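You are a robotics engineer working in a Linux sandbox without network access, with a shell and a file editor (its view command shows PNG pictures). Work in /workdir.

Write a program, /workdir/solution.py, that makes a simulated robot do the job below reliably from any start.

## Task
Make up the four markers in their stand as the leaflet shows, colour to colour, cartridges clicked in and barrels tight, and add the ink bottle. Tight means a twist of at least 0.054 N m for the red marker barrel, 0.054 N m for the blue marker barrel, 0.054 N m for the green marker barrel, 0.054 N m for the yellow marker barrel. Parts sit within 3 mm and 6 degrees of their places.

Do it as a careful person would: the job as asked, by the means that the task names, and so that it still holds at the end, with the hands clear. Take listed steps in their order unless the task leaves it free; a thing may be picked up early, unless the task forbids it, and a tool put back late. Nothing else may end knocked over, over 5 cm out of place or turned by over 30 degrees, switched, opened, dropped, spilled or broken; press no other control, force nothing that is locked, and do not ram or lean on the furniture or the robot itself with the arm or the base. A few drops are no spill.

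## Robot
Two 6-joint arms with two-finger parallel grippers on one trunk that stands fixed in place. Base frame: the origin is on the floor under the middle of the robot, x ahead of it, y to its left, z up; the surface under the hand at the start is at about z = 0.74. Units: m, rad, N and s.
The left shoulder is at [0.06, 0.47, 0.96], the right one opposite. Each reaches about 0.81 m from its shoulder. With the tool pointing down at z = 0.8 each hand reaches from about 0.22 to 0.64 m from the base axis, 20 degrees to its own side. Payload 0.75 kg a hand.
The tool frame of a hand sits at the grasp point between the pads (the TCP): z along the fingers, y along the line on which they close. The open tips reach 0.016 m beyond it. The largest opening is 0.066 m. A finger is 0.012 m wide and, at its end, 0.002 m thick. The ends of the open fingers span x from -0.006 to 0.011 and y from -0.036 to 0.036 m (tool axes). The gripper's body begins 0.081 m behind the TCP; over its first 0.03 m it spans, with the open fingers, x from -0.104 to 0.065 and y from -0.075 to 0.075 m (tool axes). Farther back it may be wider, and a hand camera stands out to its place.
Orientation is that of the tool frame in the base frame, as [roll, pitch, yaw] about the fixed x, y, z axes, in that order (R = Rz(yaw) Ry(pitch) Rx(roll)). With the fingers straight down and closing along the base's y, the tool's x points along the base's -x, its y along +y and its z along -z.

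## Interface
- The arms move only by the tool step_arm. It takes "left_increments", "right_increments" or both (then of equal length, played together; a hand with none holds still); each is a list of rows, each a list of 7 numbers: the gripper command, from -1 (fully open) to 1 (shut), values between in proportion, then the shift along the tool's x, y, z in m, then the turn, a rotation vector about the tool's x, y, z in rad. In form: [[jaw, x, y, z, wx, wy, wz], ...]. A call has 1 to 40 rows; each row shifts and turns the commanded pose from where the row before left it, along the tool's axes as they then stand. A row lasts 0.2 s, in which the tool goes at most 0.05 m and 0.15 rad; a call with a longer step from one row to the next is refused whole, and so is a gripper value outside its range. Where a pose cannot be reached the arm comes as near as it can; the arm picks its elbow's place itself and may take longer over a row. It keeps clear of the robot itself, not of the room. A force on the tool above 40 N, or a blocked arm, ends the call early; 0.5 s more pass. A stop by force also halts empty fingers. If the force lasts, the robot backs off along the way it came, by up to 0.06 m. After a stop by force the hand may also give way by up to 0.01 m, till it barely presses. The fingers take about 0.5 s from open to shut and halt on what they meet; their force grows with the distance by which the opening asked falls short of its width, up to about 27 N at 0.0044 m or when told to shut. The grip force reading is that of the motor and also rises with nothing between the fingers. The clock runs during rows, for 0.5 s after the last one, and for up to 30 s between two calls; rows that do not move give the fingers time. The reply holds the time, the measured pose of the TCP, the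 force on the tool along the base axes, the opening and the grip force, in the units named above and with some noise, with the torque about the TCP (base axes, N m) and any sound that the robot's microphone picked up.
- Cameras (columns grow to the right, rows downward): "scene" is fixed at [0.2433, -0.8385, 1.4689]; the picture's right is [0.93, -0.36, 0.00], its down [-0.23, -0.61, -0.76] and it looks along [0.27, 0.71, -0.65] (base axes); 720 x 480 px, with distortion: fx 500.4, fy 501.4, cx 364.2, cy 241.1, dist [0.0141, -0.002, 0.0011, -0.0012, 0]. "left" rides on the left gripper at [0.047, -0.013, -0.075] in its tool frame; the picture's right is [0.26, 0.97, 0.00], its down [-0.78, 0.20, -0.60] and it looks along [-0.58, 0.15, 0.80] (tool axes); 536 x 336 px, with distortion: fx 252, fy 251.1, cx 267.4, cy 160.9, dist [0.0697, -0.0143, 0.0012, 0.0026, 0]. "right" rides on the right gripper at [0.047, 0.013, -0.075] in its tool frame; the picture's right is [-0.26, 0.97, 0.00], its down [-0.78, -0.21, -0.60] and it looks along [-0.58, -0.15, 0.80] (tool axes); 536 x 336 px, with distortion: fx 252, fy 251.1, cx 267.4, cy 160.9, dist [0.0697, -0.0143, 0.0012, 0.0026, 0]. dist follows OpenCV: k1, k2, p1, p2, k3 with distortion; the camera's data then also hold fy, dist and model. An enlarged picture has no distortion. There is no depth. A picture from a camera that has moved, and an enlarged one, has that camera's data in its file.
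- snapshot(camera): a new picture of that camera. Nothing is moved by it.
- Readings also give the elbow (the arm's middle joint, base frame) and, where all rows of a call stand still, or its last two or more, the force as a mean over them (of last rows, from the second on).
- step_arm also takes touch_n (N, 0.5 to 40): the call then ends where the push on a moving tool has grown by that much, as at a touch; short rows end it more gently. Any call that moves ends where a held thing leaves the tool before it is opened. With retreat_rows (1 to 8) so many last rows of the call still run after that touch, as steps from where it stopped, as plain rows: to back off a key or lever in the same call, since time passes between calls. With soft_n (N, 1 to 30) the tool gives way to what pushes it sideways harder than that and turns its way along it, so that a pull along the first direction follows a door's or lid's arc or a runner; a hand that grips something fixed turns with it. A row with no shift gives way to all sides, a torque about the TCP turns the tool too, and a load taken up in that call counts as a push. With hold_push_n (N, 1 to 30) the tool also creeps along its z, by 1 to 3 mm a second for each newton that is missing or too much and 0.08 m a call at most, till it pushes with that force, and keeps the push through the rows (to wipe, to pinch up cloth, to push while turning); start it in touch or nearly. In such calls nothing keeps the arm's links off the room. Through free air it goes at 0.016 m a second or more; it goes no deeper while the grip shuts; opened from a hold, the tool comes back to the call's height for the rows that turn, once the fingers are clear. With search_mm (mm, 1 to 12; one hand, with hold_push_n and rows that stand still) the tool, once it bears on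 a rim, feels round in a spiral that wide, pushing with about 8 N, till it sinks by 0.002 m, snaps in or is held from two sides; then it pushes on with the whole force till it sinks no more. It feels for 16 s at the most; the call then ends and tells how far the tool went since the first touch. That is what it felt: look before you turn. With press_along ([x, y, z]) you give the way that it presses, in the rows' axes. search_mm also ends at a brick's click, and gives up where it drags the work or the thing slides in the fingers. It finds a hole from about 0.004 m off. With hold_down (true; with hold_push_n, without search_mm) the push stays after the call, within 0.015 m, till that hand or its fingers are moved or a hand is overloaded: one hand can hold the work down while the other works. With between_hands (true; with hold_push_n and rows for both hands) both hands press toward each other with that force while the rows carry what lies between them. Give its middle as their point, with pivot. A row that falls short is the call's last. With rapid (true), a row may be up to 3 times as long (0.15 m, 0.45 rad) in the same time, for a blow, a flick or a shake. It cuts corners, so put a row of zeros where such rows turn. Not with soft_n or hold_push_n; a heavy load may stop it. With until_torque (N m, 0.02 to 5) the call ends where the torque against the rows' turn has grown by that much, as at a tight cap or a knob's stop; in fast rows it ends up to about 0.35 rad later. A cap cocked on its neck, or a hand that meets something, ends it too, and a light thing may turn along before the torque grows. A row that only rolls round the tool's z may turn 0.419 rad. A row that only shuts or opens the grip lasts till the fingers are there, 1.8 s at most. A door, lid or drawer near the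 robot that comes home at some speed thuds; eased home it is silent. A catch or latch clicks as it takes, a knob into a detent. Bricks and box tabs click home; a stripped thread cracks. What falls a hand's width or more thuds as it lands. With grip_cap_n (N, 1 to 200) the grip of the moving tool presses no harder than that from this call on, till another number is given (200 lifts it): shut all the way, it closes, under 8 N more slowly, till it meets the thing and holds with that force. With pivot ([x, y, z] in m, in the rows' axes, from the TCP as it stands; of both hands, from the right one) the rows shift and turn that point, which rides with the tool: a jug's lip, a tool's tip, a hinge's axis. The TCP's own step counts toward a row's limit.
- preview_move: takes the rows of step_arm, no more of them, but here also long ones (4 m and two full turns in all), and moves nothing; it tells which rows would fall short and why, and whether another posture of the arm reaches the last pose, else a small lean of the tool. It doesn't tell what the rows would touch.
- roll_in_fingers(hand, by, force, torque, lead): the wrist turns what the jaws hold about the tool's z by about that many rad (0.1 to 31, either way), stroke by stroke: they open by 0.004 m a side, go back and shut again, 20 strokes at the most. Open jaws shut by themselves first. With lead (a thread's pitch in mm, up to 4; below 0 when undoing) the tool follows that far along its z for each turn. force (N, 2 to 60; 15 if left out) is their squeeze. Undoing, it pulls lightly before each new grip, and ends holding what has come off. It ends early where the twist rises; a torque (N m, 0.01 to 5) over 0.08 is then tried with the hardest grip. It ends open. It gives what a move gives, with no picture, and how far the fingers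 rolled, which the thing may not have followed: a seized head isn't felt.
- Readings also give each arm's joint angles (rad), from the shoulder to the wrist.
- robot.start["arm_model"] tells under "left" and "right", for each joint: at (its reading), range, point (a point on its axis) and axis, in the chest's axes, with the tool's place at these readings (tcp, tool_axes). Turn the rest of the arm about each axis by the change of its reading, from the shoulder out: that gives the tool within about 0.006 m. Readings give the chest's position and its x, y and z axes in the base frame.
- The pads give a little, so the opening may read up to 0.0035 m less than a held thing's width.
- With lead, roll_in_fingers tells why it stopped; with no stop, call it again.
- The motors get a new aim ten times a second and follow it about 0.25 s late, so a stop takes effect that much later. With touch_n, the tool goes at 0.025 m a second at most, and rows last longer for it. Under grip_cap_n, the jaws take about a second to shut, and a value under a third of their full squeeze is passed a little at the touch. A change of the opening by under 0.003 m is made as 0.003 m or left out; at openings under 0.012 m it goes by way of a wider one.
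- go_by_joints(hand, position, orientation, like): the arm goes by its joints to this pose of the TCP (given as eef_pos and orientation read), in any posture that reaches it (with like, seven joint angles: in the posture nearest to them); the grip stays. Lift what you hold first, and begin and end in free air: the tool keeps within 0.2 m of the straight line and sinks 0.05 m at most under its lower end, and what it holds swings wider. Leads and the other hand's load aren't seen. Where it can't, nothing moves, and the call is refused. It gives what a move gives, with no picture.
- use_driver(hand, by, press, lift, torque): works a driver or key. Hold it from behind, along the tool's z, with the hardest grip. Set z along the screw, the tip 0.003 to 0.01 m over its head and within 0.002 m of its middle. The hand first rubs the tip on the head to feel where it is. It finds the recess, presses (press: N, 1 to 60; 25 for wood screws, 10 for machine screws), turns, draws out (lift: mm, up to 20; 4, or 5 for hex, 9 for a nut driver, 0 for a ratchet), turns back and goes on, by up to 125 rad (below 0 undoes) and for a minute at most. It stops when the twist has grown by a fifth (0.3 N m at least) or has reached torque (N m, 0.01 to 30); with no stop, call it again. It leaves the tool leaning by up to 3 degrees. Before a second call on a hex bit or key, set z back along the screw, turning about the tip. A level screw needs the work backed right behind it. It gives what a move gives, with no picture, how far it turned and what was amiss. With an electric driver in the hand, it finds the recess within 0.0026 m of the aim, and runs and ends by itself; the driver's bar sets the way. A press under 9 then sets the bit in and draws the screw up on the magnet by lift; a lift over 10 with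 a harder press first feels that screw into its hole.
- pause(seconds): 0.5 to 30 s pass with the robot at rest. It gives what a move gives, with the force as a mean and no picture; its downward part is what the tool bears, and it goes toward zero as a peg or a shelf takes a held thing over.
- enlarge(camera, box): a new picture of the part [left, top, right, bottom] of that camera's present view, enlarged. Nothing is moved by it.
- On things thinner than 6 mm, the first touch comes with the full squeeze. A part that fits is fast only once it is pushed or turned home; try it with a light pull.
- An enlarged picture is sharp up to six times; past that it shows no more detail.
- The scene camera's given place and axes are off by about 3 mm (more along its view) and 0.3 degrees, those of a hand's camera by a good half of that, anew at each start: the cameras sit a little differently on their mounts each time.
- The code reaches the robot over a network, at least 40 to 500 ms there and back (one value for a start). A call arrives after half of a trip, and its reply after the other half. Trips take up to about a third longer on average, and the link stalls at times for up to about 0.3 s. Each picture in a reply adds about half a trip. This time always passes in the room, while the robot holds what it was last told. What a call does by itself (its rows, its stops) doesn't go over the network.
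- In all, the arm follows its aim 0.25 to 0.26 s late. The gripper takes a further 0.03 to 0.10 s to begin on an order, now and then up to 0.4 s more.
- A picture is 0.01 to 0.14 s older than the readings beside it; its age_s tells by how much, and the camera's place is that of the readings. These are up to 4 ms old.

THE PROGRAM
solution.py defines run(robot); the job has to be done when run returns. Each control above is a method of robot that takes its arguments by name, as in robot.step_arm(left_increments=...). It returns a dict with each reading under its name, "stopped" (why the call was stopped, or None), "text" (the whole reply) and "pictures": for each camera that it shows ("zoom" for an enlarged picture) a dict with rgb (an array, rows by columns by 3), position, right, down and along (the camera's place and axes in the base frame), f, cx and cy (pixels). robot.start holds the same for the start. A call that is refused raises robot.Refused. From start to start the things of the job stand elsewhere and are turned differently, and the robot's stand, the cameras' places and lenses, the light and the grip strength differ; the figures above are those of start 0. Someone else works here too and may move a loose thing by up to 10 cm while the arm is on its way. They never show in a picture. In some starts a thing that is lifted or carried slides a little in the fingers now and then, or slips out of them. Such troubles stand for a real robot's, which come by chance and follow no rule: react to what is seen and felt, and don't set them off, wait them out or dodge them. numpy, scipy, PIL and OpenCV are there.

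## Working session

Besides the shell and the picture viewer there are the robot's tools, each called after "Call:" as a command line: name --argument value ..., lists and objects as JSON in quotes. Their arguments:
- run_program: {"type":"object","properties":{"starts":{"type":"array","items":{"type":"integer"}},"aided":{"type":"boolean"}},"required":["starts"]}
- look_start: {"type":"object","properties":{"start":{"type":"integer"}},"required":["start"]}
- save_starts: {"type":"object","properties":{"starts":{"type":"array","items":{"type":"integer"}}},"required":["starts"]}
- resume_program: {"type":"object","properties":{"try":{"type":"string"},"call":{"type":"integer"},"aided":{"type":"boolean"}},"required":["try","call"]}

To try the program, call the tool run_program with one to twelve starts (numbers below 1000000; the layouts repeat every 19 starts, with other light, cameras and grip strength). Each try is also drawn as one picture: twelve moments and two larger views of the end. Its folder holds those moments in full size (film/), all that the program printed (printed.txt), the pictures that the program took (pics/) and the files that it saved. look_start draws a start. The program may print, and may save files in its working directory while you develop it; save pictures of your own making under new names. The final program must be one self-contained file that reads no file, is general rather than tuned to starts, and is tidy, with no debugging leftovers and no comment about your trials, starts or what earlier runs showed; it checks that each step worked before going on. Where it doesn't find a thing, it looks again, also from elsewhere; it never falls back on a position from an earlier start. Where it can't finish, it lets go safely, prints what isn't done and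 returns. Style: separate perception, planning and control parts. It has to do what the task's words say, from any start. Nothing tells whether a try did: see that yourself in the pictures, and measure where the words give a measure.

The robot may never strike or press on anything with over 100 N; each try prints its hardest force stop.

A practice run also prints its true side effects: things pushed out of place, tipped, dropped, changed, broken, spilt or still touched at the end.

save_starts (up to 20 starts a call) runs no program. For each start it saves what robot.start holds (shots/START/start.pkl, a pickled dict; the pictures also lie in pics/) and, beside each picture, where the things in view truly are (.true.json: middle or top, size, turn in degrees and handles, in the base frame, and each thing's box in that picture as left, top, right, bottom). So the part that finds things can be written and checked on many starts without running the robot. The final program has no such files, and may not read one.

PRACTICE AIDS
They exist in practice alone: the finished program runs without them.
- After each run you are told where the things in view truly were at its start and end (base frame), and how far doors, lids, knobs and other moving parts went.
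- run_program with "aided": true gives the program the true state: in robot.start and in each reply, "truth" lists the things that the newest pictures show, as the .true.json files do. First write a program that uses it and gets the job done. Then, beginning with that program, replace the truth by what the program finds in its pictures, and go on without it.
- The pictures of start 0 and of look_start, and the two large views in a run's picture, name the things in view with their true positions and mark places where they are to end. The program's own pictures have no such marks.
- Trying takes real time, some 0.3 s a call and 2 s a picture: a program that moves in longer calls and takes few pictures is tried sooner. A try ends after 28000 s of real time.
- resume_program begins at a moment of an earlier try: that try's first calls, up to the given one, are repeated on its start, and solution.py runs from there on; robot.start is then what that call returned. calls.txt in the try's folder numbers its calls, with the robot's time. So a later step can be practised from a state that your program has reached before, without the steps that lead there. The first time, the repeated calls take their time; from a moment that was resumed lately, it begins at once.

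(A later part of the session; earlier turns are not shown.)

Call:
run_program --starts '[102,103,104,105,106,107,108,109,110,111,112,113]'

```text
start 102: the program ran to its end; ended at 2003 s after 1188 calls; force stops 0; side effects: none; picture: runs/064_start102/film.png
truly, at the start (base frame, m): marker stand middle [0.471, -0.165, 0.76], turned 93.0 degrees; red nib unit middle [0.358, 0.22, 0.756], turned -113.0 degrees; blue nib unit middle [0.432, 0.058, 0.756], turned 22.0 degrees; green nib unit middle [0.354, 0.087, 0.756], turned 150.0 degrees; yellow nib unit middle [0.364, 0.166, 0.756], turned 176.0 degrees; ink bottle middle [0.542, -0.466, 0.779], turned -109.0 degrees; red ink cartridge middle [0.565, 0.122, 0.779], turned -86.0 degrees; red marker barrel middle [0.479, -0.53, 0.789], turned -98.0 degrees; blue ink cartridge middle [0.556, 0.237, 0.779], turned -86.0 degrees; blue marker barrel middle [0.492, -0.441, 0.789], turned -98.0 degrees; green ink cartridge middle [0.569, 0.064, 0.779], turned -86.0 degrees; green marker barrel middle [0.408, -0.428, 0.789], turned -98.0 degrees; yellow ink cartridge middle [0.56, 0.179, 0.779], turned -86.0 degrees; yellow marker barrel middle [0.395, -0.517, 0.789], turned -98.0 degrees; parts board middle [0.507, 0.149, 0.753], turned -86.0 degrees; parts board middle [0.497, -0.512, 0.752], turned -98.0 degrees
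truly, at the end (base frame, m): marker stand middle [0.47, -0.143, 0.76], turned 87.0 degrees; red nib unit middle [0.464, -0.247, 0.775], turned 147.0 degrees; blue nib unit middle [0.467, -0.195, 0.775], turned 147.0 degrees; green nib unit middle [0.469, -0.143, 0.775], turned 88.0 degrees; yellow nib unit middle [0.472, -0.091, 0.775], turned -153.0 degrees; ink bottle middle [0.475, -0.037, 0.8], turned 57.0 degrees; red ink cartridge middle [0.464, -0.247, 0.823], turned 5.0 degrees; red marker barrel middle [0.464, -0.247, 0.833], turned -12.0 degrees; blue ink cartridge middle [0.467, -0.195, 0.823], turned -35.0 degrees; blue marker barrel middle [0.467, -0.195, 0.833], turned -12.0 degrees; green ink cartridge middle [0.469, -0.143, 0.823], turned -55.0 degrees; green marker barrel middle [0.469, -0.143, 0.833], turned -16.0 degrees; yellow ink cartridge middle [0.472, -0.091, 0.823], turned 15.0 degrees; yellow marker barrel middle [0.472, -0.091, 0.833], turned 139.0 degrees; parts board middle [0.496, -0.512, 0.752], turned -98.0 degrees
setback: the fingers didn't get to the blue ink cartridge
setback: a pose is out of reach
setback: the ink bottle isn't in the fingers
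all parts are fitted

start 103: the program ran to its end; ended at 1886 s after 1067 calls; force stops 0; side effects: none; picture: runs/064_start103/film.png
truly, at the start (base frame, m): marker stand middle [0.477, -0.058, 0.76], turned -62.0 degrees; red nib unit middle [0.439, 0.285, 0.756], turned -103.0 degrees; blue nib unit middle [0.444, 0.228, 0.756], turned -13.0 degrees; green nib unit middle [0.33, 0.274, 0.756], turned 41.0 degrees; yellow nib unit middle [0.344, 0.231, 0.756], turned -57.0 degrees; ink bottle middle [0.334, -0.496, 0.779], turned -167.0 degrees; red ink cartridge middle [0.511, 0.224, 0.779], turned -90.0 degrees; red marker barrel middle [0.467, -0.452, 0.789], turned -93.0 degrees; blue ink cartridge middle [0.511, 0.34, 0.779], turned -90.0 degrees; blue marker barrel middle [0.472, -0.362, 0.789], turned -93.0 degrees; green ink cartridge middle [0.511, 0.166, 0.779], turned -90.0 degrees; green marker barrel middle [0.387, -0.357, 0.789], turned -93.0 degrees; yellow ink cartridge middle [0.511, 0.282, 0.779], turned -90.0 degrees; yellow marker barrel middle [0.382, -0.447, 0.789], turned -93.0 degrees; parts board middle [0.456, 0.255, 0.753], turned -90.0 degrees; parts board middle [0.483, -0.432, 0.752], turned -93.0 degrees
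truly, at the end (base frame, m): marker stand middle [0.476, -0.056, 0.76], turned -57.0 degrees; red nib unit middle [0.42, 0.031, 0.775], turned -57.0 degrees; blue nib unit middle [0.448, -0.013, 0.775], turned -57.0 degrees; green nib unit middle [0.476, -0.056, 0.775], turned -57.0 degrees; yellow nib unit middle [0.504, -0.1, 0.775], turned -57.0 degrees; ink bottle middle [0.533, -0.145, 0.8], turned -179.0 degrees; red ink cartridge middle [0.42, 0.031, 0.823], turned -158.0 degrees; red marker barrel middle [0.42, 0.031, 0.833], turned -14.0 degrees; blue ink cartridge middle [0.448, -0.013, 0.823], turned -118.0 degrees; blue marker barrel middle [0.448, -0.013, 0.833], turned -31.0 degrees; green ink cartridge middle [0.476, -0.056, 0.823], turned -60.0 degrees; green marker barrel middle [0.476, -0.056, 0.833], turned -120.0 degrees; yellow ink cartridge middle [0.504, -0.1, 0.823], turned -65.0 degrees; yellow marker barrel middle [0.504, -0.1, 0.833], turned -136.0 degrees; parts board middle [0.483, -0.433, 0.752], turned -93.0 degrees; parts board middle [0.453, 0.256, 0.753], turned -90.0 degrees
setback: the red nib unit isn't in the fingers
all parts are fitted

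start 104: the program ran to its end; ended at 2228 s after 1139 calls; force stops 0; side effects: none; picture: runs/064_start104/film.png
truly, at the start (base frame, m): marker stand middle [0.456, -0.075, 0.76], turned -28.0 degrees; red nib unit middle [0.315, 0.264, 0.756], turned 87.0 degrees; blue nib unit middle [0.439, 0.213, 0.756], turned -24.0 degrees; green nib unit middle [0.436, 0.277, 0.756], turned 37.0 degrees; yellow nib unit middle [0.319, 0.223, 0.756], turned -176.0 degrees; ink bottle middle [0.564, -0.411, 0.779], turned -175.0 degrees; red ink cartridge middle [0.511, 0.228, 0.779], turned -88.0 degrees; red marker barrel middle [0.44, -0.437, 0.789], turned -83.0 degrees; blue ink cartridge middle [0.507, 0.344, 0.779], turned -88.0 degrees; blue marker barrel middle [0.428, -0.348, 0.789], turned -83.0 degrees; green ink cartridge middle [0.514, 0.17, 0.779], turned -88.0 degrees; green marker barrel middle [0.344, -0.359, 0.789], turned -83.0 degrees; yellow ink cartridge middle [0.509, 0.286, 0.779], turned -88.0 degrees; yellow marker barrel middle [0.355, -0.448, 0.789], turned -83.0 degrees; parts board middle [0.455, 0.257, 0.753], turned -88.0 degrees; parts board middle [0.452, -0.415, 0.752], turned -83.0 degrees
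truly, at the end (base frame, m): marker stand middle [0.447, -0.083, 0.76], turned -34.0 degrees; blue nib unit middle [0.403, -0.055, 0.775], turned -34.0 degrees; green nib unit middle [0.446, -0.083, 0.775], turned -32.0 degrees; yellow nib unit middle [0.49, -0.112, 0.775], turned -34.0 degrees; ink bottle middle [0.535, -0.142, 0.8], turned -101.0 degrees; red ink cartridge middle [0.36, -0.026, 0.823], turned -122.0 degrees; red marker barrel middle [0.36, -0.026, 0.833], turned -166.0 degrees; blue ink cartridge middle [0.403, -0.055, 0.823], turned -66.0 degrees; blue marker barrel middle [0.403, -0.055, 0.833], turned -86.0 degrees; green ink cartridge middle [0.446, -0.083, 0.823], turned -53.0 degrees; green marker barrel middle [0.446, -0.083, 0.833], turned -99.0 degrees; yellow ink cartridge middle [0.49, -0.112, 0.823], turned -50.0 degrees; yellow marker barrel middle [0.49, -0.112, 0.833], turned -53.0 degrees; parts board middle [0.453, -0.415, 0.752], turned -83.0 degrees; parts board middle [0.456, 0.256, 0.753], turned -88.0 degrees
all parts are fitted

start 105: the program ran to its end; ended at 1878 s after 1050 calls; force stops 0; side effects: none; picture: runs/064_start105/film.png
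truly, at the start (base frame, m): marker stand middle [0.405, -0.015, 0.76], turned 66.0 degrees; red nib unit middle [0.401, 0.368, 0.756], turned -37.0 degrees; blue nib unit middle [0.393, 0.308, 0.756], turned -4.0 degrees; green nib unit middle [0.356, 0.247, 0.756], turned 108.0 degrees; yellow nib unit middle [0.354, 0.305, 0.756], turned 102.0 degrees; ink bottle middle [0.313, -0.446, 0.779], turned -9.0 degrees; red ink cartridge middle [0.511, 0.255, 0.779], turned -90.0 degrees; red marker barrel middle [0.442, -0.407, 0.789], turned -83.0 degrees; blue ink cartridge middle [0.512, 0.371, 0.779], turned -90.0 degrees; blue marker barrel middle [0.43, -0.318, 0.789], turned -83.0 degrees; green ink cartridge middle [0.51, 0.197, 0.779], turned -90.0 degrees; green marker barrel middle [0.346, -0.329, 0.789], turned -83.0 degrees; yellow ink cartridge middle [0.511, 0.313, 0.779], turned -90.0 degrees; yellow marker barrel middle [0.358, -0.418, 0.789], turned -83.0 degrees; parts board middle [0.456, 0.286, 0.753], turned -90.0 degrees; parts board middle [0.454, -0.385, 0.752], turned -83.0 degrees
truly, at the end (base frame, m): marker stand middle [0.396, -0.033, 0.76], turned 67.0 degrees; red nib unit middle [0.355, -0.129, 0.775], turned 66.0 degrees; blue nib unit middle [0.376, -0.081, 0.775], turned 67.0 degrees; green nib unit middle [0.396, -0.033, 0.775], turned 126.0 degrees; yellow nib unit middle [0.416, 0.015, 0.775], turned 67.0 degrees; ink bottle middle [0.437, 0.064, 0.8], turned 132.0 degrees; red ink cartridge middle [0.355, -0.129, 0.823], turned -47.0 degrees; red marker barrel middle [0.355, -0.129, 0.833], turned -17.0 degrees; blue ink cartridge middle [0.376, -0.081, 0.823], turned -68.0 degrees; blue marker barrel middle [0.376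, -0.081, 0.833], turned -15.0 degrees; green ink cartridge middle [0.396, -0.033, 0.823], turned -64.0 degrees; green marker barrel middle [0.396, -0.033, 0.833], turned -16.0 degrees; yellow ink cartridge middle [0.416, 0.015, 0.823], turned -84.0 degrees; yellow marker barrel middle [0.416, 0.015, 0.833], turned 0.0 degrees; parts board middle [0.456, -0.384, 0.752], turned -83.0 degrees; parts board middle [0.452, 0.287, 0.753], turned -90.0 degrees
all parts are fitted

start 106: the program ran to its end; ended at 2318 s after 1228 calls; force stops 0; side effects: none; picture: runs/064_start106/film.png
truly, at the start (base frame, m): marker stand middle [0.55, -0.042, 0.76], turned -110.0 degrees; red nib unit middle [0.371, 0.232, 0.756], turned -160.0 degrees; blue nib unit middle [0.377, 0.322, 0.756], turned -16.0 degrees; green nib unit middle [0.403, 0.269, 0.756], turned 11.0 degrees; yellow nib unit middle [0.322, 0.25, 0.756], turned -128.0 degrees; ink bottle middle [0.493, -0.334, 0.779], turned -173.0 degrees; red ink cartridge middle [0.507, 0.22, 0.779], turned -91.0 degrees; red marker barrel middle [0.441, -0.372, 0.789], turned -88.0 degrees; blue ink cartridge middle [0.509, 0.336, 0.779], turned -91.0 degrees; blue marker barrel middle [0.437, -0.282, 0.789], turned -88.0 degrees; green ink cartridge middle [0.505, 0.162, 0.779], turned -91.0 degrees; green marker barrel middle [0.352, -0.286, 0.789], turned -88.0 degrees; yellow ink cartridge middle [0.508, 0.278, 0.779], turned -91.0 degrees; yellow marker barrel middle [0.356, -0.376, 0.789], turned -88.0 degrees; parts board middle [0.452, 0.252, 0.753], turned -91.0 degrees
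truly, at the end (base frame, m): marker stand middle [0.538, -0.029, 0.76], turned -109.0 degrees; red nib unit middle [0.571, 0.069, 0.775], turned 11.0 degrees; blue nib unit middle [0.554, 0.02, 0.775], turned -109.0 degrees; green nib unit middle [0.538, -0.029, 0.775], turned -109.0 degrees; yellow nib unit middle [0.521, -0.079, 0.775], turned -49.0 degrees; ink bottle middle [0.505, -0.13, 0.8], turned 167.0 degrees; red marker barrel middle [0.571, 0.069, 0.833], turned 33.0 degrees; blue marker barrel middle [0.554, 0.02, 0.833], turned 151.0 degrees; green marker barrel middle [0.538, -0.029, 0.833], turned 153.0 degrees; yellow marker barrel middle [0.521, -0.079, 0.833], turned 163.0 degrees; parts board middle [0.449, -0.354, 0.752], turned -87.0 degrees; parts board middle [0.449, 0.253, 0.753], turned -91.0 degrees
all parts are fitted

start 107: the program ran to its end; ended at 2370 s after 1327 calls; force stops 0; side effects: none; picture: runs/064_start107/film.png
truly, at the start (base frame, m): marker stand middle [0.587, -0.179, 0.76], turned 99.0 degrees; red nib unit middle [0.338, 0.095, 0.756], turned -58.0 degrees; blue nib unit middle [0.385, 0.093, 0.756], turned 179.0 degrees; green nib unit middle [0.417, 0.173, 0.756], turned 154.0 degrees; yellow nib unit middle [0.262, 0.179, 0.748], turned -18.0 degrees; ink bottle middle [0.524, -0.494, 0.779], turned 29.0 degrees; red ink cartridge middle [0.509, 0.123, 0.779], turned -92.0 degrees; red marker barrel middle [0.458, -0.525, 0.789], turned -82.0 degrees; blue ink cartridge middle [0.513, 0.238, 0.779], turned -92.0 degrees; blue marker barrel middle [0.446, -0.436, 0.789], turned -82.0 degrees; green ink cartridge middle [0.507, 0.065, 0.779], turned -92.0 degrees; green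 marker barrel middle [0.362, -0.447, 0.789], turned -82.0 degrees; yellow ink cartridge middle [0.511, 0.18, 0.779], turned -92.0 degrees; yellow marker barrel middle [0.374, -0.536, 0.789], turned -82.0 degrees; parts board middle [0.455, 0.155, 0.753], turned -92.0 degrees; parts board middle [0.471, -0.503, 0.752], turned -82.0 degrees
truly, at the end (base frame, m): marker stand middle [0.546, -0.11, 0.76], turned 147.0 degrees; red nib unit middle [0.634, -0.165, 0.775], turned -32.0 degrees; blue nib unit middle [0.59, -0.137, 0.775], turned -93.0 degrees; green nib unit middle [0.546, -0.109, 0.775], turned 147.0 degrees; yellow nib unit middle [0.502, -0.082, 0.775], turned -33.0 degrees; ink bottle middle [0.457, -0.052, 0.8], turned 114.0 degrees; red marker barrel middle [0.634, -0.165, 0.833], turned -76.0 degrees; blue marker barrel middle [0.59, -0.137, 0.833], turned 35.0 degrees; green marker barrel middle [0.546, -0.109, 0.833], turned 65.0 degrees; yellow marker barrel middle [0.502, -0.082, 0.833], turned 65.0 degrees; parts board middle [0.473, -0.503, 0.752], turned -83.0 degrees
all parts are fitted
the stand isn't back in its place

start 108: the program ran to its end; ended at 2347 s after 1252 calls; force stops 0; side effects: none; picture: runs/064_start108/film.png
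truly, at the start (base frame, m): marker stand middle [0.517, -0.082, 0.76], turned -33.0 degrees; red nib unit middle [0.499, 0.213, 0.756], turned 110.0 degrees; blue nib unit middle [0.354, 0.172, 0.756], turned 72.0 degrees; green nib unit middle [0.488, 0.294, 0.756], turned -79.0 degrees; yellow nib unit middle [0.362, 0.26, 0.756], turned -66.0 degrees; ink bottle middle [0.423, -0.502, 0.779], turned 133.0 degrees; red ink cartridge middle [0.562, 0.211, 0.779], turned -93.0 degrees; red marker barrel middle [0.502, -0.418, 0.789], turned -95.0 degrees; blue ink cartridge middle [0.569, 0.327, 0.779], turned -93.0 degrees; blue marker barrel middle [0.51, -0.328, 0.789], turned -95.0 degrees; green ink cartridge middle [0.559, 0.153, 0.779], turned -93.0 degrees; green marker barrel middle [0.425, -0.321, 0.789], turned -95.0 degrees; yellow ink cartridge middle [0.565, 0.269, 0.779], turned -93.0 degrees; yellow marker barrel middle [0.418, -0.411, 0.789], turned -95.0 degrees; parts board middle [0.509, 0.245, 0.753], turned -93.0 degrees; parts board middle [0.519, -0.399, 0.752], turned -95.0 degrees
truly, at the end (base frame, m): marker stand middle [0.505, -0.089, 0.76], turned -33.0 degrees; blue nib unit middle [0.461, -0.061, 0.775], turned 27.0 degrees; green nib unit middle [0.505, -0.089, 0.775], turned -33.0 degrees; yellow nib unit middle [0.549, -0.117, 0.775], turned -33.0 degrees; ink bottle middle [0.594, -0.146, 0.8], turned -53.0 degrees; red ink cartridge middle [0.417, -0.033, 0.823], turned -103.0 degrees; red marker barrel middle [0.417, -0.033, 0.833], turned 66.0 degrees; blue ink cartridge middle [0.461, -0.061, 0.823], turned -58.0 degrees; blue marker barrel middle [0.461, -0.061, 0.833], turned 173.0 degrees; green ink cartridge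 middle [0.505, -0.089, 0.823], turned -53.0 degrees; green marker barrel middle [0.505, -0.089, 0.833], turned 167.0 degrees; yellow ink cartridge middle [0.549, -0.117, 0.823], turned -41.0 degrees; yellow marker barrel middle [0.549, -0.117, 0.833], turned -119.0 degrees; parts board middle [0.517, -0.399, 0.752], turned -94.0 degrees
all parts are fitted

start 109: the program ran to its end; ended at 2098 s after 1139 calls; force stops 0; side effects: none; picture: runs/064_start109/film.png
truly, at the start (base frame, m): marker stand middle [0.453, 0.041, 0.76], turned -16.0 degrees; red nib unit middle [0.358, 0.374, 0.756], turned -39.0 degrees; blue nib unit middle [0.321, 0.383, 0.756], turned 95.0 degrees; green nib unit middle [0.264, 0.354, 0.756], turned -171.0 degrees; yellow nib unit middle [0.297, 0.304, 0.756], turned 53.0 degrees; ink bottle middle [0.297, -0.4, 0.779], turned 144.0 degrees; red ink cartridge middle [0.464, 0.318, 0.779], turned -82.0 degrees; red marker barrel middle [0.403, -0.339, 0.789], turned -90.0 degrees; blue ink cartridge middle [0.449, 0.433, 0.779], turned -82.0 degrees; blue marker barrel middle [0.403, -0.249, 0.789], turned -90.0 degrees; green ink cartridge middle [0.472, 0.26, 0.779], turned -82.0 degrees; green marker barrel middle [0.318, -0.249, 0.789], turned -90.0 degrees; yellow ink cartridge middle [0.457, 0.375, 0.779], turned -82.0 degrees; yellow marker barrel middle [0.318, -0.339, 0.789], turned -90.0 degrees; parts board middle [0.406, 0.341, 0.753], turned -82.0 degrees; parts board middle [0.418, -0.319, 0.752], turned -90.0 degrees
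truly, at the end (base frame, m): marker stand middle [0.462, 0.032, 0.76], turned 2.0 degrees; red nib unit middle [0.358, 0.028, 0.775], turned 2.0 degrees; blue nib unit middle [0.41, 0.03, 0.775], turned 2.0 degrees; green nib unit middle [0.462, 0.032, 0.775], turned 64.0 degrees; yellow nib unit middle [0.513, 0.034, 0.775], turned 2.0 degrees; ink bottle middle [0.567, 0.035, 0.8], turned -111.0 degrees; red marker barrel middle [0.358, 0.028, 0.833], turned -43.0 degrees; blue marker barrel middle [0.41, 0.03, 0.833], turned -151.0 degrees; green marker barrel middle [0.462, 0.032, 0.833], turned 33.0 degrees; yellow marker barrel middle [0.513, 0.034, 0.833], turned 17.0 degrees; parts board middle [0.408, 0.341, 0.753], turned -82.0 degrees; parts board middle [0.42, -0.318, 0.752], turned -90.0 degrees
all parts are fitted

start 110: the program ran to its end; ended at 1990 s after 1079 calls; force stops 0; side effects: none; picture: runs/064_start110/film.png
truly, at the start (base frame, m): marker stand middle [0.557, -0.127, 0.76], turned -95.0 degrees; red nib unit middle [0.303, 0.233, 0.756], turned -54.0 degrees; blue nib unit middle [0.447, 0.233, 0.756], turned -56.0 degrees; green nib unit middle [0.287, 0.192, 0.756], turned 59.0 degrees; yellow nib unit middle [0.349, 0.243, 0.756], turned 178.0 degrees; ink bottle middle [0.347, -0.541, 0.779], turned -64.0 degrees; red ink cartridge middle [0.508, 0.176, 0.779], turned -92.0 degrees; red marker barrel middle [0.458, -0.491, 0.789], turned -98.0 degrees; blue ink cartridge middle [0.513, 0.292, 0.779], turned -92.0 degrees; blue marker barrel middle [0.47, -0.402, 0.789], turned -98.0 degrees; green ink cartridge middle [0.506, 0.118, 0.779], turned -92.0 degrees; green marker barrel middle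 [0.386, -0.39, 0.789], turned -98.0 degrees; yellow ink cartridge middle [0.51, 0.234, 0.779], turned -92.0 degrees; yellow marker barrel middle [0.373, -0.479, 0.789], turned -98.0 degrees; parts board middle [0.454, 0.21, 0.753], turned -92.0 degrees; parts board middle [0.475, -0.473, 0.752], turned -98.0 degrees
truly, at the end (base frame, m): marker stand middle [0.566, -0.147, 0.76], turned -104.0 degrees; blue nib unit middle [0.578, -0.096, 0.775], turned -104.0 degrees; green nib unit middle [0.566, -0.147, 0.775], turned -104.0 degrees; yellow nib unit middle [0.553, -0.197, 0.775], turned -104.0 degrees; ink bottle middle [0.54, -0.25, 0.8], turned -90.0 degrees; red ink cartridge middle [0.591, -0.046, 0.823], turned -168.0 degrees; red marker barrel middle [0.591, -0.046, 0.833], turned -23.0 degrees; blue ink cartridge middle [0.578, -0.096, 0.823], turned -103.0 degrees; blue marker barrel middle [0.578, -0.096, 0.833], turned 66.0 degrees; green ink cartridge middle [0.566, -0.147, 0.823], turned -108.0 degrees; green marker barrel middle [0.566, -0.147, 0.833], turned 133.0 degrees; yellow ink cartridge middle [0.553, -0.197, 0.823], turned -91.0 degrees; yellow marker barrel middle [0.553, -0.197, 0.833], turned 52.0 degrees; parts board middle [0.473, -0.473, 0.752], turned -98.0 degrees
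all parts are fitted

start 111: the program ran to its end; ended at 1975 s after 1182 calls; force stops 1, the hardest at 40 N; side effects: none; picture: runs/064_start111/film.png
truly, at the start (base frame, m): marker stand middle [0.519, -0.049, 0.76], turned 80.0 degrees; red nib unit middle [0.419, 0.193, 0.756], turned -88.0 degrees; blue nib unit middle [0.393, 0.28, 0.756], turned 140.0 degrees; green nib unit middle [0.28, 0.231, 0.748], turned -16.0 degrees; yellow nib unit middle [0.343, 0.23, 0.756], turned -45.0 degrees; ink bottle middle [0.483, -0.466, 0.779], turned -159.0 degrees; red ink cartridge middle [0.511, 0.225, 0.779], turned -89.0 degrees; red marker barrel middle [0.446, -0.386, 0.789], turned -82.0 degrees; blue ink cartridge middle [0.508, 0.341, 0.779], turned -89.0 degrees; blue marker barrel middle [0.433, -0.297, 0.789], turned -82.0 degrees; green ink cartridge middle [0.512, 0.167, 0.779], turned -89.0 degrees; green marker barrel middle [0.349, -0.309, 0.789], turned -82.0 degrees; yellow ink cartridge middle [0.51, 0.283, 0.779], turned -89.0 degrees; yellow marker barrel middle [0.362, -0.398, 0.789], turned -82.0 degrees; parts board middle [0.455, 0.255, 0.753], turned -89.0 degrees; parts board middle [0.458, -0.364, 0.752], turned -82.0 degrees
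truly, at the end (base frame, m): marker stand middle [0.485, -0.047, 0.76], turned 66.0 degrees; red nib unit middle [0.443, -0.142, 0.775], turned 126.0 degrees; blue nib unit middle [0.464, -0.095, 0.775], turned 126.0 degrees; green nib unit middle [0.485, -0.048, 0.775], turned 126.0 degrees; yellow nib unit middle [0.506, 0.0, 0.775], turned 66.0 degrees; ink bottle middle [0.528, 0.049, 0.8], turned -18.0 degrees; red ink cartridge middle [0.443, -0.142, 0.823], turned -36.0 degrees; red marker barrel middle [0.443, -0.142, 0.833], turned -18.0 degrees; blue ink cartridge middle [0.464, -0.095, 0.823], turned -34.0 degrees; blue marker barrel middle [0.464, -0.095, 0.833], turned -16.0 degrees; green ink cartridge middle [0.485, -0.048, 0.823], turned -30.0 degrees; green marker barrel middle [0.485, -0.048, 0.833], turned -14.0 degrees; yellow ink cartridge middle [0.506, 0.0, 0.823], turned -33.0 degrees; yellow marker barrel middle [0.506, 0.0, 0.833], turned 46.0 degrees; parts board middle [0.457, -0.364, 0.752], turned -82.0 degrees; parts board middle [0.452, 0.257, 0.753], turned -88.0 degrees
all parts are fitted

start 112: the program ran to its end; ended at 2027 s after 1103 calls; force stops 0; side effects: none; picture: runs/064_start112/film.png
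truly, at the start (base frame, m): marker stand middle [0.506, 0.02, 0.76], turned 2.0 degrees; red nib unit middle [0.426, 0.266, 0.756], turned -164.0 degrees; blue nib unit middle [0.434, 0.327, 0.756], turned -118.0 degrees; green nib unit middle [0.357, 0.445, 0.756], turned -47.0 degrees; yellow nib unit middle [0.503, 0.389, 0.756], turned -37.0 degrees; ink bottle middle [0.44, -0.252, 0.779], turned -5.0 degrees; red ink cartridge middle [0.564, 0.318, 0.779], turned -91.0 degrees; red marker barrel middle [0.507, -0.297, 0.789], turned -88.0 degrees; blue ink cartridge middle [0.565, 0.434, 0.779], turned -91.0 degrees; blue marker barrel middle [0.504, -0.207, 0.789], turned -88.0 degrees; green ink cartridge middle [0.563, 0.26, 0.779], turned -91.0 degrees; green marker barrel middle [0.419, -0.209, 0.789], turned -88.0 degrees; yellow ink cartridge middle [0.564, 0.376, 0.779], turned -91.0 degrees; yellow marker barrel middle [0.422, -0.299, 0.789], turned -88.0 degrees; parts board middle [0.521, -0.276, 0.752], turned -88.0 degrees; parts board middle [0.509, 0.349, 0.753], turned -91.0 degrees
truly, at the end (base frame, m): marker stand middle [0.498, 0.031, 0.76], turned -1.0 degrees; red nib unit middle [0.394, 0.033, 0.775], turned -1.0 degrees; blue nib unit middle [0.446, 0.032, 0.775], turned -1.0 degrees; green nib unit middle [0.498, 0.031, 0.775], turned -1.0 degrees; yellow nib unit middle [0.549, 0.031, 0.775], turned -1.0 degrees; ink bottle middle [0.603, 0.031, 0.8], turned 99.0 degrees; red marker barrel middle [0.394, 0.033, 0.833], turned 76.0 degrees; blue marker barrel middle [0.446, 0.032, 0.833], turned -89.0 degrees; green marker barrel middle [0.498, 0.031, 0.833], turned 112.0 degrees; yellow marker barrel middle [0.549, 0.031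, 0.833], turned -15.0 degrees; parts board middle [0.505, 0.349, 0.753], turned -90.0 degrees; parts board middle [0.52, -0.281, 0.752], turned -89.0 degrees
all parts are fitted

start 113: the program ran to its end; ended at 2198 s after 1418 calls; force stops 0; side effects: none; picture: runs/064_start113/film.png
truly, at the start (base frame, m): marker stand middle [0.514, -0.019, 0.76], turned 73.0 degrees; red nib unit middle [0.339, 0.241, 0.756], turned -110.0 degrees; blue nib unit middle [0.39, 0.371, 0.756], turned 65.0 degrees; green nib unit middle [0.337, 0.277, 0.756], turned 33.0 degrees; yellow nib unit middle [0.335, 0.347, 0.756], turned 28.0 degrees; ink bottle middle [0.332, -0.442, 0.779], turned 45.0 degrees; red ink cartridge middle [0.464, 0.259, 0.779], turned -91.0 degrees; red marker barrel middle [0.381, -0.371, 0.789], turned -100.0 degrees; blue ink cartridge middle [0.465, 0.375, 0.779], turned -91.0 degrees; blue marker barrel middle [0.396, -0.283, 0.789], turned -100.0 degrees; green ink cartridge middle [0.463, 0.201, 0.779], turned -91.0 degrees; green marker barrel middle [0.312, -0.269, 0.789], turned -100.0 degrees; yellow ink cartridge middle [0.464, 0.317, 0.779], turned -91.0 degrees; yellow marker barrel middle [0.297, -0.357, 0.789], turned -100.0 degrees; parts board middle [0.409, 0.291, 0.753], turned -91.0 degrees; parts board middle [0.399, -0.354, 0.752], turned -100.0 degrees
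truly, at the end (base frame, m): marker stand middle [0.507, -0.053, 0.76], turned 94.0 degrees; red nib unit middle [0.514, -0.156, 0.775], turned 94.0 degrees; blue nib unit middle [0.511, -0.105, 0.775], turned 94.0 degrees; green nib unit middle [0.507, -0.053, 0.775], turned 91.0 degrees; yellow nib unit middle [0.503, -0.001, 0.775], turned 154.0 degrees; ink bottle middle [0.499, 0.053, 0.8], turned -140.0 degrees; red ink cartridge middle [0.514, -0.156, 0.823], turned -61.0 degrees; red marker barrel middle [0.514, -0.156, 0.833], turned -6.0 degrees; blue ink cartridge middle [0.511, -0.105, 0.823], turned -56.0 degrees; blue marker barrel middle [0.511, -0.105, 0.833], turned -8.0 degrees; green ink cartridge middle [0.507, -0.053, 0.823], turned -80.0 degrees; green marker barrel middle [0.507, -0.053, 0.833], turned -8.0 degrees; yellow ink cartridge middle [0.503, -0.001, 0.823], turned -5.0 degrees; yellow marker barrel middle [0.503, -0.001, 0.833], turned 11.0 degrees; parts board middle [0.398, -0.362, 0.752], turned -99.0 degrees; parts board middle [0.409, 0.29, 0.753], turned -91.0 degrees
all parts are fitted
```

```bash
cd /workdir && cp solution.py final_064.py && cmp solution.py runs/064_start107/solution.py && echo same; ls runs/064_start107 runs/064_start107/pics | tail -60 | tr '\n' ' '; tail -70 runs/064_start107/calls.txt | tr '\n' ';'
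```

```text
same
757_zoom.json 757_zoom.png 759_left.json 759_left.png 761_zoom.json 761_zoom.png 763_left.json 763_left.png 774_left.json 774_left.png 775_zoom.json 775_zoom.png 780_right.json 780_right.png 799_zoom.json 799_zoom.png 811_zoom.json 811_zoom.png 813_left.json 813_left.png 815_zoom.json 815_zoom.png 817_left.json 817_left.png 835_left.json 835_left.png 836_zoom.json 836_zoom.png 840_right.json 840_right.png 856_zoom.json 856_zoom.png 869_zoom.json 869_zoom.png 871_right.json 871_right.png 873_zoom.json 873_zoom.png 875_right.json 875_right.png 897_right.json 897_right.png 898_zoom.json 898_zoom.png 901_right.json 901_right.png 950_right.json 950_right.png 951_zoom.json 951_zoom.png 954_zoom.json 954_zoom.png 968_zoom.json 968_zoom.png 970_right.json 970_right.png 972_zoom.json 972_zoom.png 974_right.json 974_right.png 1258 2268.8 s step_arm;1259 2269.9 s step_arm;1260 2271.1 s step_arm;1261 2272.2 s step_arm;1262 2273.3 s step_arm;1263 2274.8 s step_arm;1264 2276.4 s step_arm;1265 2278.5 s step_arm;1266 2279.8 s step_arm;1267 2280.8 s go_by_joints;1268 2285.9 s step_arm;1269 2286.1 s snapshot;1270 2298.9 s step_arm;1271 2300.2 s step_arm;1272 2302.7 s step_arm;1273 2306.9 s step_arm;1274 2307.1 s enlarge;1275 2309.1 s step_arm;1276 2310.2 s step_arm;1277 2311.5 s step_arm;1278 2312.6 s step_arm;1279 2313.8 s step_arm;1280 2314.9 s step_arm;1281 2316.3 s step_arm;1282 2317.3 s step_arm;1283 2318.5 s step_arm;1284 2319.6 s step_arm;1285 2320.7 s step_arm;1286 2321.8 s step_arm;1287 2323.1 s step_arm;1288 2325.4 s step_arm;1289 2325.7 s enlarge;1290 2329.5 s step_arm;1291 2329.7 s snapshot;1292 2331.3 s step_arm;1293 2331.5 s enlarge;1294 2333.1 s step_arm;1295 2333.3 s snapshot;1296 2334.5 s step_arm;1297 2335.6 s step_arm;1298 2336.7 s step_arm;1299 2337.9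 s step_arm;1300 2339.0 s step_arm;1301 2340.1 s step_arm;1302 2341.2 s step_arm;1303 2342.3 s step_arm;1304 2343.4 s step_arm;1305 2344.9 s step_arm;1306 2346.4 s step_arm;1307 2348.5 s step_arm;1308 2350.3 s step_arm;1309 2350.5 s snapshot;1310 2350.9 s enlarge;1311 2354.6 s step_arm;1312 2357.2 s step_arm;1313 2357.4 s snapshot;1314 2357.8 s enlarge;1315 2359.1 s step_arm;1316 2359.3 s snapshot;1317 2359.6 s enlarge;1318 2360.9 s step_arm;1319 2361.2 s snapshot;1320 2361.5 s enlarge;1321 2362.8 s step_arm;1322 2363.0 s snapshot;1323 2363.3 s enlarge;1324 2364.7 s step_arm;1325 2364.9 s snapshot;1326 2365.2 s enlarge;1327 2370.3 s step_arm;
```

View /workdir/runs/064_start107/film.png

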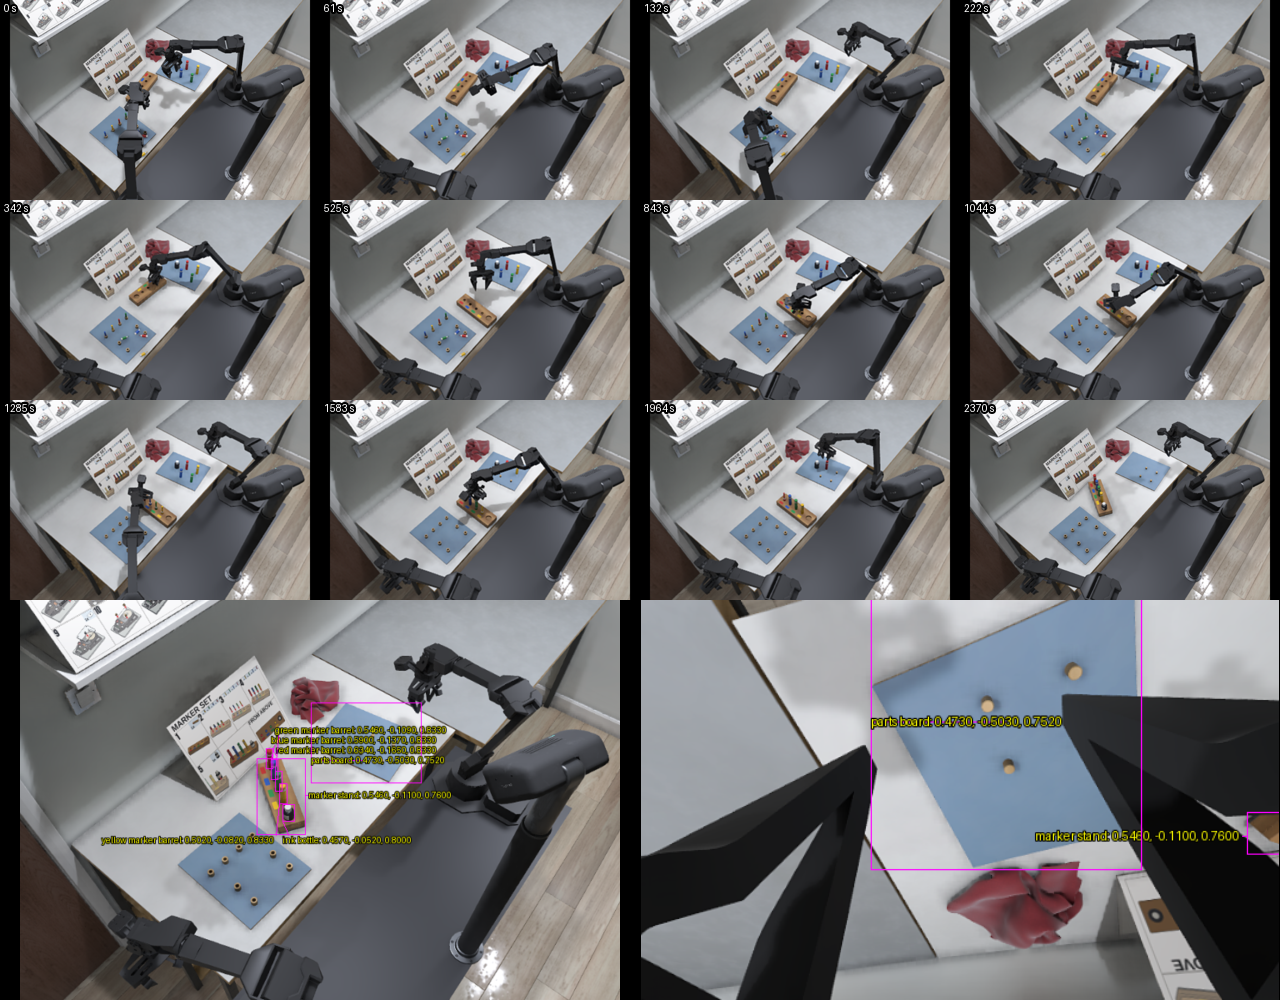

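```bash
cd /workdir && cat src/f_shove.py
```

```text
# ======================================================================
# Planning: sliding the stand. Points on the table are complex numbers; a place is a middle and a heading.
# ======================================================================

STAND_GYRATION = 0.124   # the lever at which the stand turns as readily as it slides
FINGERTIP = np.array([0.003, 0.0, TIP_Z])
STROKE_STEP, STROKE_STEPS = 0.0125, 14
HOLE_LEAN = 0.36   # fingers that lean more ride up out of a hole


def planar(points):
    points = np.asarray(points)
    return points[..., 0] + 1j * points[..., 1]


def spatial(point, height=0.0):
    return np.array([point.real, point.imag, height])


def cross(a, b):
    return (np.conj(a) * b).imag


def on_stand(middles, headings, points):
    return np.asarray(middles)[..., None] + np.exp(1j * np.asarray(headings))[..., None] * points


def outside(points, half):
    return np.maximum(np.abs(points.real) - half[0], np.abs(points.imag) - half[1])


def corners(half):
    return np.array([a * half[0] + 1j * b * half[1] for a in (-1, 1) for b in (-1, 1)])


def travel(before, after):
    """How far the stand's parts go between two poses, on the whole."""
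    change = place_of(inv(before) @ after)
    return math.hypot(norm(change[:2]), STAND_GYRATION * change[2])


def closer_than(room, part):
    """A measure of how far places of the stand are from leaving some room round a loose part."""
    axis = planar(apply(part.T, np.linspace(0, part.shape.length, 4)[:, None] * EZ))

    def shortfall(middles, headings):
        local = (axis - np.asarray(middles)[..., None]) * np.exp(-1j * np.asarray(headings))[..., None]
        return room + part.shape.radius - outside(local, STAND_HALF).min(-1)
    return shortfall


def measured(shortfall, stand):
    return shortfall(planar(stand[:3, 3]), heading(stand[:3, 0]))


def both(first, second):
    return lambda middles, headings: np.maximum(first(middles, headings), second(middles, headings))


def crowding(scene, middles, headings):
    """How far the stand at each of many places intrudes on the other things, or goes over the table's edge."""
    own = on_stand(middles, headings, corners(STAND_HALF))
    terms = [own.real.max(-1) - scene.back, max(scene.front, BODY_FRONT + 0.02) - own.real.min(-1)]
    for board in scene.boards.values():
        middle, turn = planar(board[:3, 3]), planar(board[:3, 0])
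        terms.append(0.004 - outside((own - middle) / turn, BOARD_HALF).min(-1))
        local = (middle + turn * corners(BOARD_HALF) - middles[..., None]) * np.exp(-1j * headings)[..., None]
        terms.append(0.004 - outside(local, STAND_HALF).min(-1))
    for part in scene.things():
        if not part.in_stand and not scene.on_board(part.middle):
            terms.append(closer_than(0.015, part)(middles, headings))
    return np.maximum(np.max(terms, 0), 0.0)


def within_reach(scene, sockets, reaches, onward=0.0):
    """A measure of how far places are from having some sockets over the table and within each (arm, distance).

    The points that lie `onward` from them along the stand have to be within reach too.
    """
    def shortfall(middles, headings):
        near, far = (on_stand(middles, headings, np.array(sockets) + step) for step in (0.0, onward))
        terms = [np.abs(at - planar(kin.shoulder)).max(-1) - reach for kin, reach in reaches for at in (near, far)]
        return np.max(terms + [max(scene.front, BODY_FRONT + 0.09) - near.real.min(-1)], 0)
    return shortfall


def near_to(stand, distance=0.044, angle=0.47):
    """A measure of how far places are from being within a distance and an angle of a given one."""
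    def shortfall(middles, headings):
        turn = wrap(headings - heading(stand[:3, 0]))
        return np.maximum(np.abs(middles - planar(stand[:3, 3])) - distance, 0.1 * (np.abs(turn) - angle))
    return shortfall


def contacts(scene):
    """The ways to slide the stand: a point of it, a direction, a wall's inward normal (0 in a hole) and a cost."""
    holes = {"bottle": (RECESS_X, 0.0), "red": (SOCKET_X["red"], 0.5)}
    ways = [(x, np.exp(1j * angle), 0, cost) for name, (x, cost) in holes.items() if name not in scene.filled()
            for angle in np.arange(24) * math.pi / 12]
    walls = [(x - normal * STAND_HALF[1], normal) for normal in (1j, -1j) for x in np.linspace(-0.11, 0.11, 7)]
    walls += [(1j * y - normal * STAND_HALF[0], normal) for normal in (1, -1) for y in (-0.02, 0.0, 0.02)]
    ways += [(point, normal * np.exp(1j * angle), normal, 0.2) for point, normal in walls for angle in (-0.2, 0.0, 0.2)]
    return [np.array(column) for column in zip(*ways)]


def balks(barred, kin, tips, ways):
    """Whether strokes of an arm from some places in some directions are like barred ones (arm, place, direction, radius)."""
    return sum(((ways * np.conj(way)).real > 0.9) & (np.abs(tips - tip) < radius)
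               for other, tip, way, radius in barred if other is kin) > 0


def slide(scene, arms, middles, headings, barred):
    """Places and costs after every step of every straight stroke from each of some places (step, place, stroke).

    Fingers in a hole take their point of the stand along; on a wall they slide, and push only square to it.
    """
    points, directions, normals, costs = contacts(scene)
    way = on_stand(0j, headings, directions)
    tip = on_stand(middles, headings, points)
    wall_ends = np.where(normals.real, STAND_HALF[1], STAND_HALF[0])
    tall = any(part.in_stand and part.shape is BARREL for part in scene.things())
    headroom = np.where(tall & (normals != 0) & (points.real < RECESS_X), 0.0, 0.45)   # for leaning over the stand
    middles, headings = middles[:, None], headings[:, None]
    allowed, worst, trail = crowding(scene, middles, headings), np.zeros(way.shape), []
    awkward = np.array([np.zeros(way.shape) + 99 * balks(barred, kin, tip, way) for kin in arms])
    for step in range(STROKE_STEPS):
        lever, inward = tip + way * STROKE_STEP * step - middles, normals * np.exp(1j * headings)
        in_hole = way - 1j * lever * cross(lever, way) / (STAND_GYRATION ** 2 + np.abs(lever) ** 2)
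        on_wall = inward * (inward.conj() * way).real / (1 + (cross(lever, inward) / STAND_GYRATION) ** 2)
        force = np.where(normals, on_wall, in_hole)
        slipping = (np.abs(cross(inward, way)) > 0.5) | (np.abs(cross(lever, inward)) > wall_ends - 0.015)
        middles = middles + STROKE_STEP * force
        headings = headings + STROKE_STEP * cross(lever, force) / STAND_GYRATION ** 2
        worst = np.maximum(worst, 100 * (crowding(scene, middles, headings) - allowed) + 99 * slipping)
        for k, kin in enumerate(arms):
            for at in (tip + way * STROKE_STEP * (step + 1), tip - way * 0.02 * np.abs(normals)):
                out = at - planar(kin.shoulder)
                lean = np.maximum(np.abs(out) - 0.575, 0) / 0.2
                overhang = lean * np.maximum(-(way.conj() * out).real / np.abs(out), 0)
                cramped = np.minimum(at.real - 0.025, (at - 0.075 * way * np.abs(normals)).real) < BODY_FRONT
                beyond = (lean > np.where(normals, 0.75, HOLE_LEAN)) | (overhang > headroom) | cramped
                awkward[k] = np.maximum(awkward[k], overhang + 0.5 * lean + 99 * beyond)
        trail.append((middles, headings, 1 + costs + 0.03 * step + worst + awkward.min(0)))
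    return [np.array(column) for column in zip(*trail)]


class Stroke:
    """A straight run of the shut fingers, in a hole of the stand or against its side."""

    def __init__(self, scene, before, contact, steps, after):
        point, direction, normal, _ = (column[contact] for column in contacts(scene))
        self.way = before[:3, :3] @ spatial(direction)
        self.in_hole, self.before, self.stand = normal == 0, before, after
        play, depth = (-0.005, 0.02) if not self.in_hole else (0.012, 0.010) if point == RECESS_X else (0.0, 0.006)
        at = apply(before, spatial(point, -depth))
        self.start = at if self.in_hole else at - 0.022 * (before[:3, :3] @ spatial(normal))
        self.stations = [at + self.way * play, at + self.way * (play + steps * STROKE_STEP)]
        self.kin = self.R = None

    def bar(self, kin, radius):
        return kin, planar(self.stations[0]), planar(self.way), radius

    def tools(self, R):
        return [pose(R, point) @ pose(p=-FINGERTIP) for point in (self.start, *self.stations)]

    def has_room(self, scene, R):
        points, present, room = hand_points(0.0), scene.stand, True
        for stand, T in zip((self.before, self.before, self.stand), self.tools(R)):
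            scene.put_stand(stand)
            room = (room and scene.clearance(apply(T, points), ["stand", "floor"], 0.009) > 0.008
                    and scene.clearance(apply(T, points[points[:, 2] < -0.03]), (), 0.009) > 0.008)
        scene.put_stand(present)
        return room

    def choose_hand(self, scene, arms):
        """Find the arm and the orientation that suit the stroke best. Returns whether there are any."""
        arms = [kin for kin in arms if not balks(scene.failed_strokes, kin, planar(self.stations[0]), planar(self.way))]
        options = []
        for lean, azimuth, spin in itertools.product(np.radians([0, 10, 20, 30, 40, 50]), np.arange(12) * math.pi / 6,
                                                     np.arange(8) * math.pi / 4):
            R = pointing(azimuth, lean, spin)
            overhang = -R[:, 2] @ self.way + 0.1 * (1 - R[:, 0] @ self.way)
            unfit = overhang > 0.55 or (self.in_hole and lean > HOLE_LEAN) or (azimuth and not lean)
            first, _, last = self.tools(R)
            for kin in [] if unfit else arms:
                joints = [kin.inverse(T, 0.05) for T in (raised(first, 0.06), first, last, raised(last, 0.06))]
                if all(q is not None for q in joints) and np.ptp(joints, axis=0).max() < 0.9:
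                    ease = min(0.2, *(kin.leeway(q) for q in joints))
                    options.append((3 * ease - 2 * max(overhang, 0) - 0.3 * lean - 0.1 * abs(joints[1][5]), kin, R))
        options.sort(key=lambda option: -option[0])
        self.kin, self.R = next(((kin, R) for _, kin, R in options if self.has_room(scene, R)), (None, None))
        return self.kin is not None


def revisits(trail, middles, headings):
    """How many of the stand's earlier poses lie close to each of many places."""
    return sum(np.hypot(np.abs(middles - planar(T[:3, 3])), STAND_GYRATION * wrap(headings - heading(T[:3, 0]))) < 0.018
               for T in trail)


def cost_of_ending(scene, shortfall, middles, headings):
    """What it costs, in strokes, to leave the stand at each of many places: short of its goal, crowded or by the trunk."""
    missing, nearest = shortfall(middles, headings), on_stand(middles, headings, corners(STAND_HALF)).real.min(-1)
    return (100 * np.maximum(missing + 0.015, 0) + 10 * np.clip(missing / 0.005 + 1, 0, 1)
            + 100 * crowding(scene, middles, headings) + 40 * np.maximum(BODY_FRONT + 0.1 - nearest, 0))


def cheapest_run(scene, arms, shortfall, barred):
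    """The run of up to four strokes that best does away with a shortfall; it is empty if none is worth making."""
    middles, headings = planar(scene.stand[None, :3, 3]), np.array([heading(scene.stand[:3, 0])])
    lowest, best, spent, runs = cost_of_ending(scene, shortfall, middles, headings)[0], [], np.zeros(1), [[]]
    for _ in range(4):
        middles, headings, costs = slide(scene, arms, middles, headings, barred)
        spent = (costs + 1.5 * revisits(scene.trail, middles, headings) + spent[:, None]).ravel()
        middles, headings = middles.ravel(), headings.ravel()
        total = spent + cost_of_ending(scene, shortfall, middles, headings)
        order = np.argsort(total)[:6000]
        cells = np.round(np.column_stack([middles.real, middles.imag, 0.12 * headings])[order] / 0.02)
        beam = order[np.sort(np.unique(cells, axis=0, return_index=True)[1])[:60]]
        middles, headings = middles[beam], headings[beam]
        runs = [runs[earlier] + [(contact, step + 1, stand_pose([middle.real, middle.imag, turn]))]
                for step, earlier, contact, middle, turn in zip(*np.unravel_index(beam, costs.shape), middles, headings)]
        if total[beam[0]] < lowest:
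            lowest, best = total[beam[0]], runs[0]
        spent = spent[beam] + 12 * np.maximum(shortfall(middles, headings), 0)   # gains are better made early
    befores = [scene.stand] + [after for _, _, after in best]
    return [Stroke(scene, before, *leg) for before, leg in zip(befores, best)]


def next_stroke(scene, arms, shortfall):
    """The first stroke of the best run toward doing away with a shortfall that the arms have room for, or None."""
    barred, fallback = list(scene.failed_strokes), None
    for _ in range(20):
        run = cheapest_run(scene, arms, shortfall, barred)
        blocked = next((stroke for stroke in run if not stroke.choose_hand(scene, arms)), None)
        if blocked is None:
            return run[0] if run else fallback
        if run[0].kin and measured(shortfall, run[0].stand) < measured(shortfall, scene.stand) - 0.01:
            fallback = fallback or run[0]
        barred += [blocked.bar(kin, 0.045) for kin in arms]
    return fallback
```

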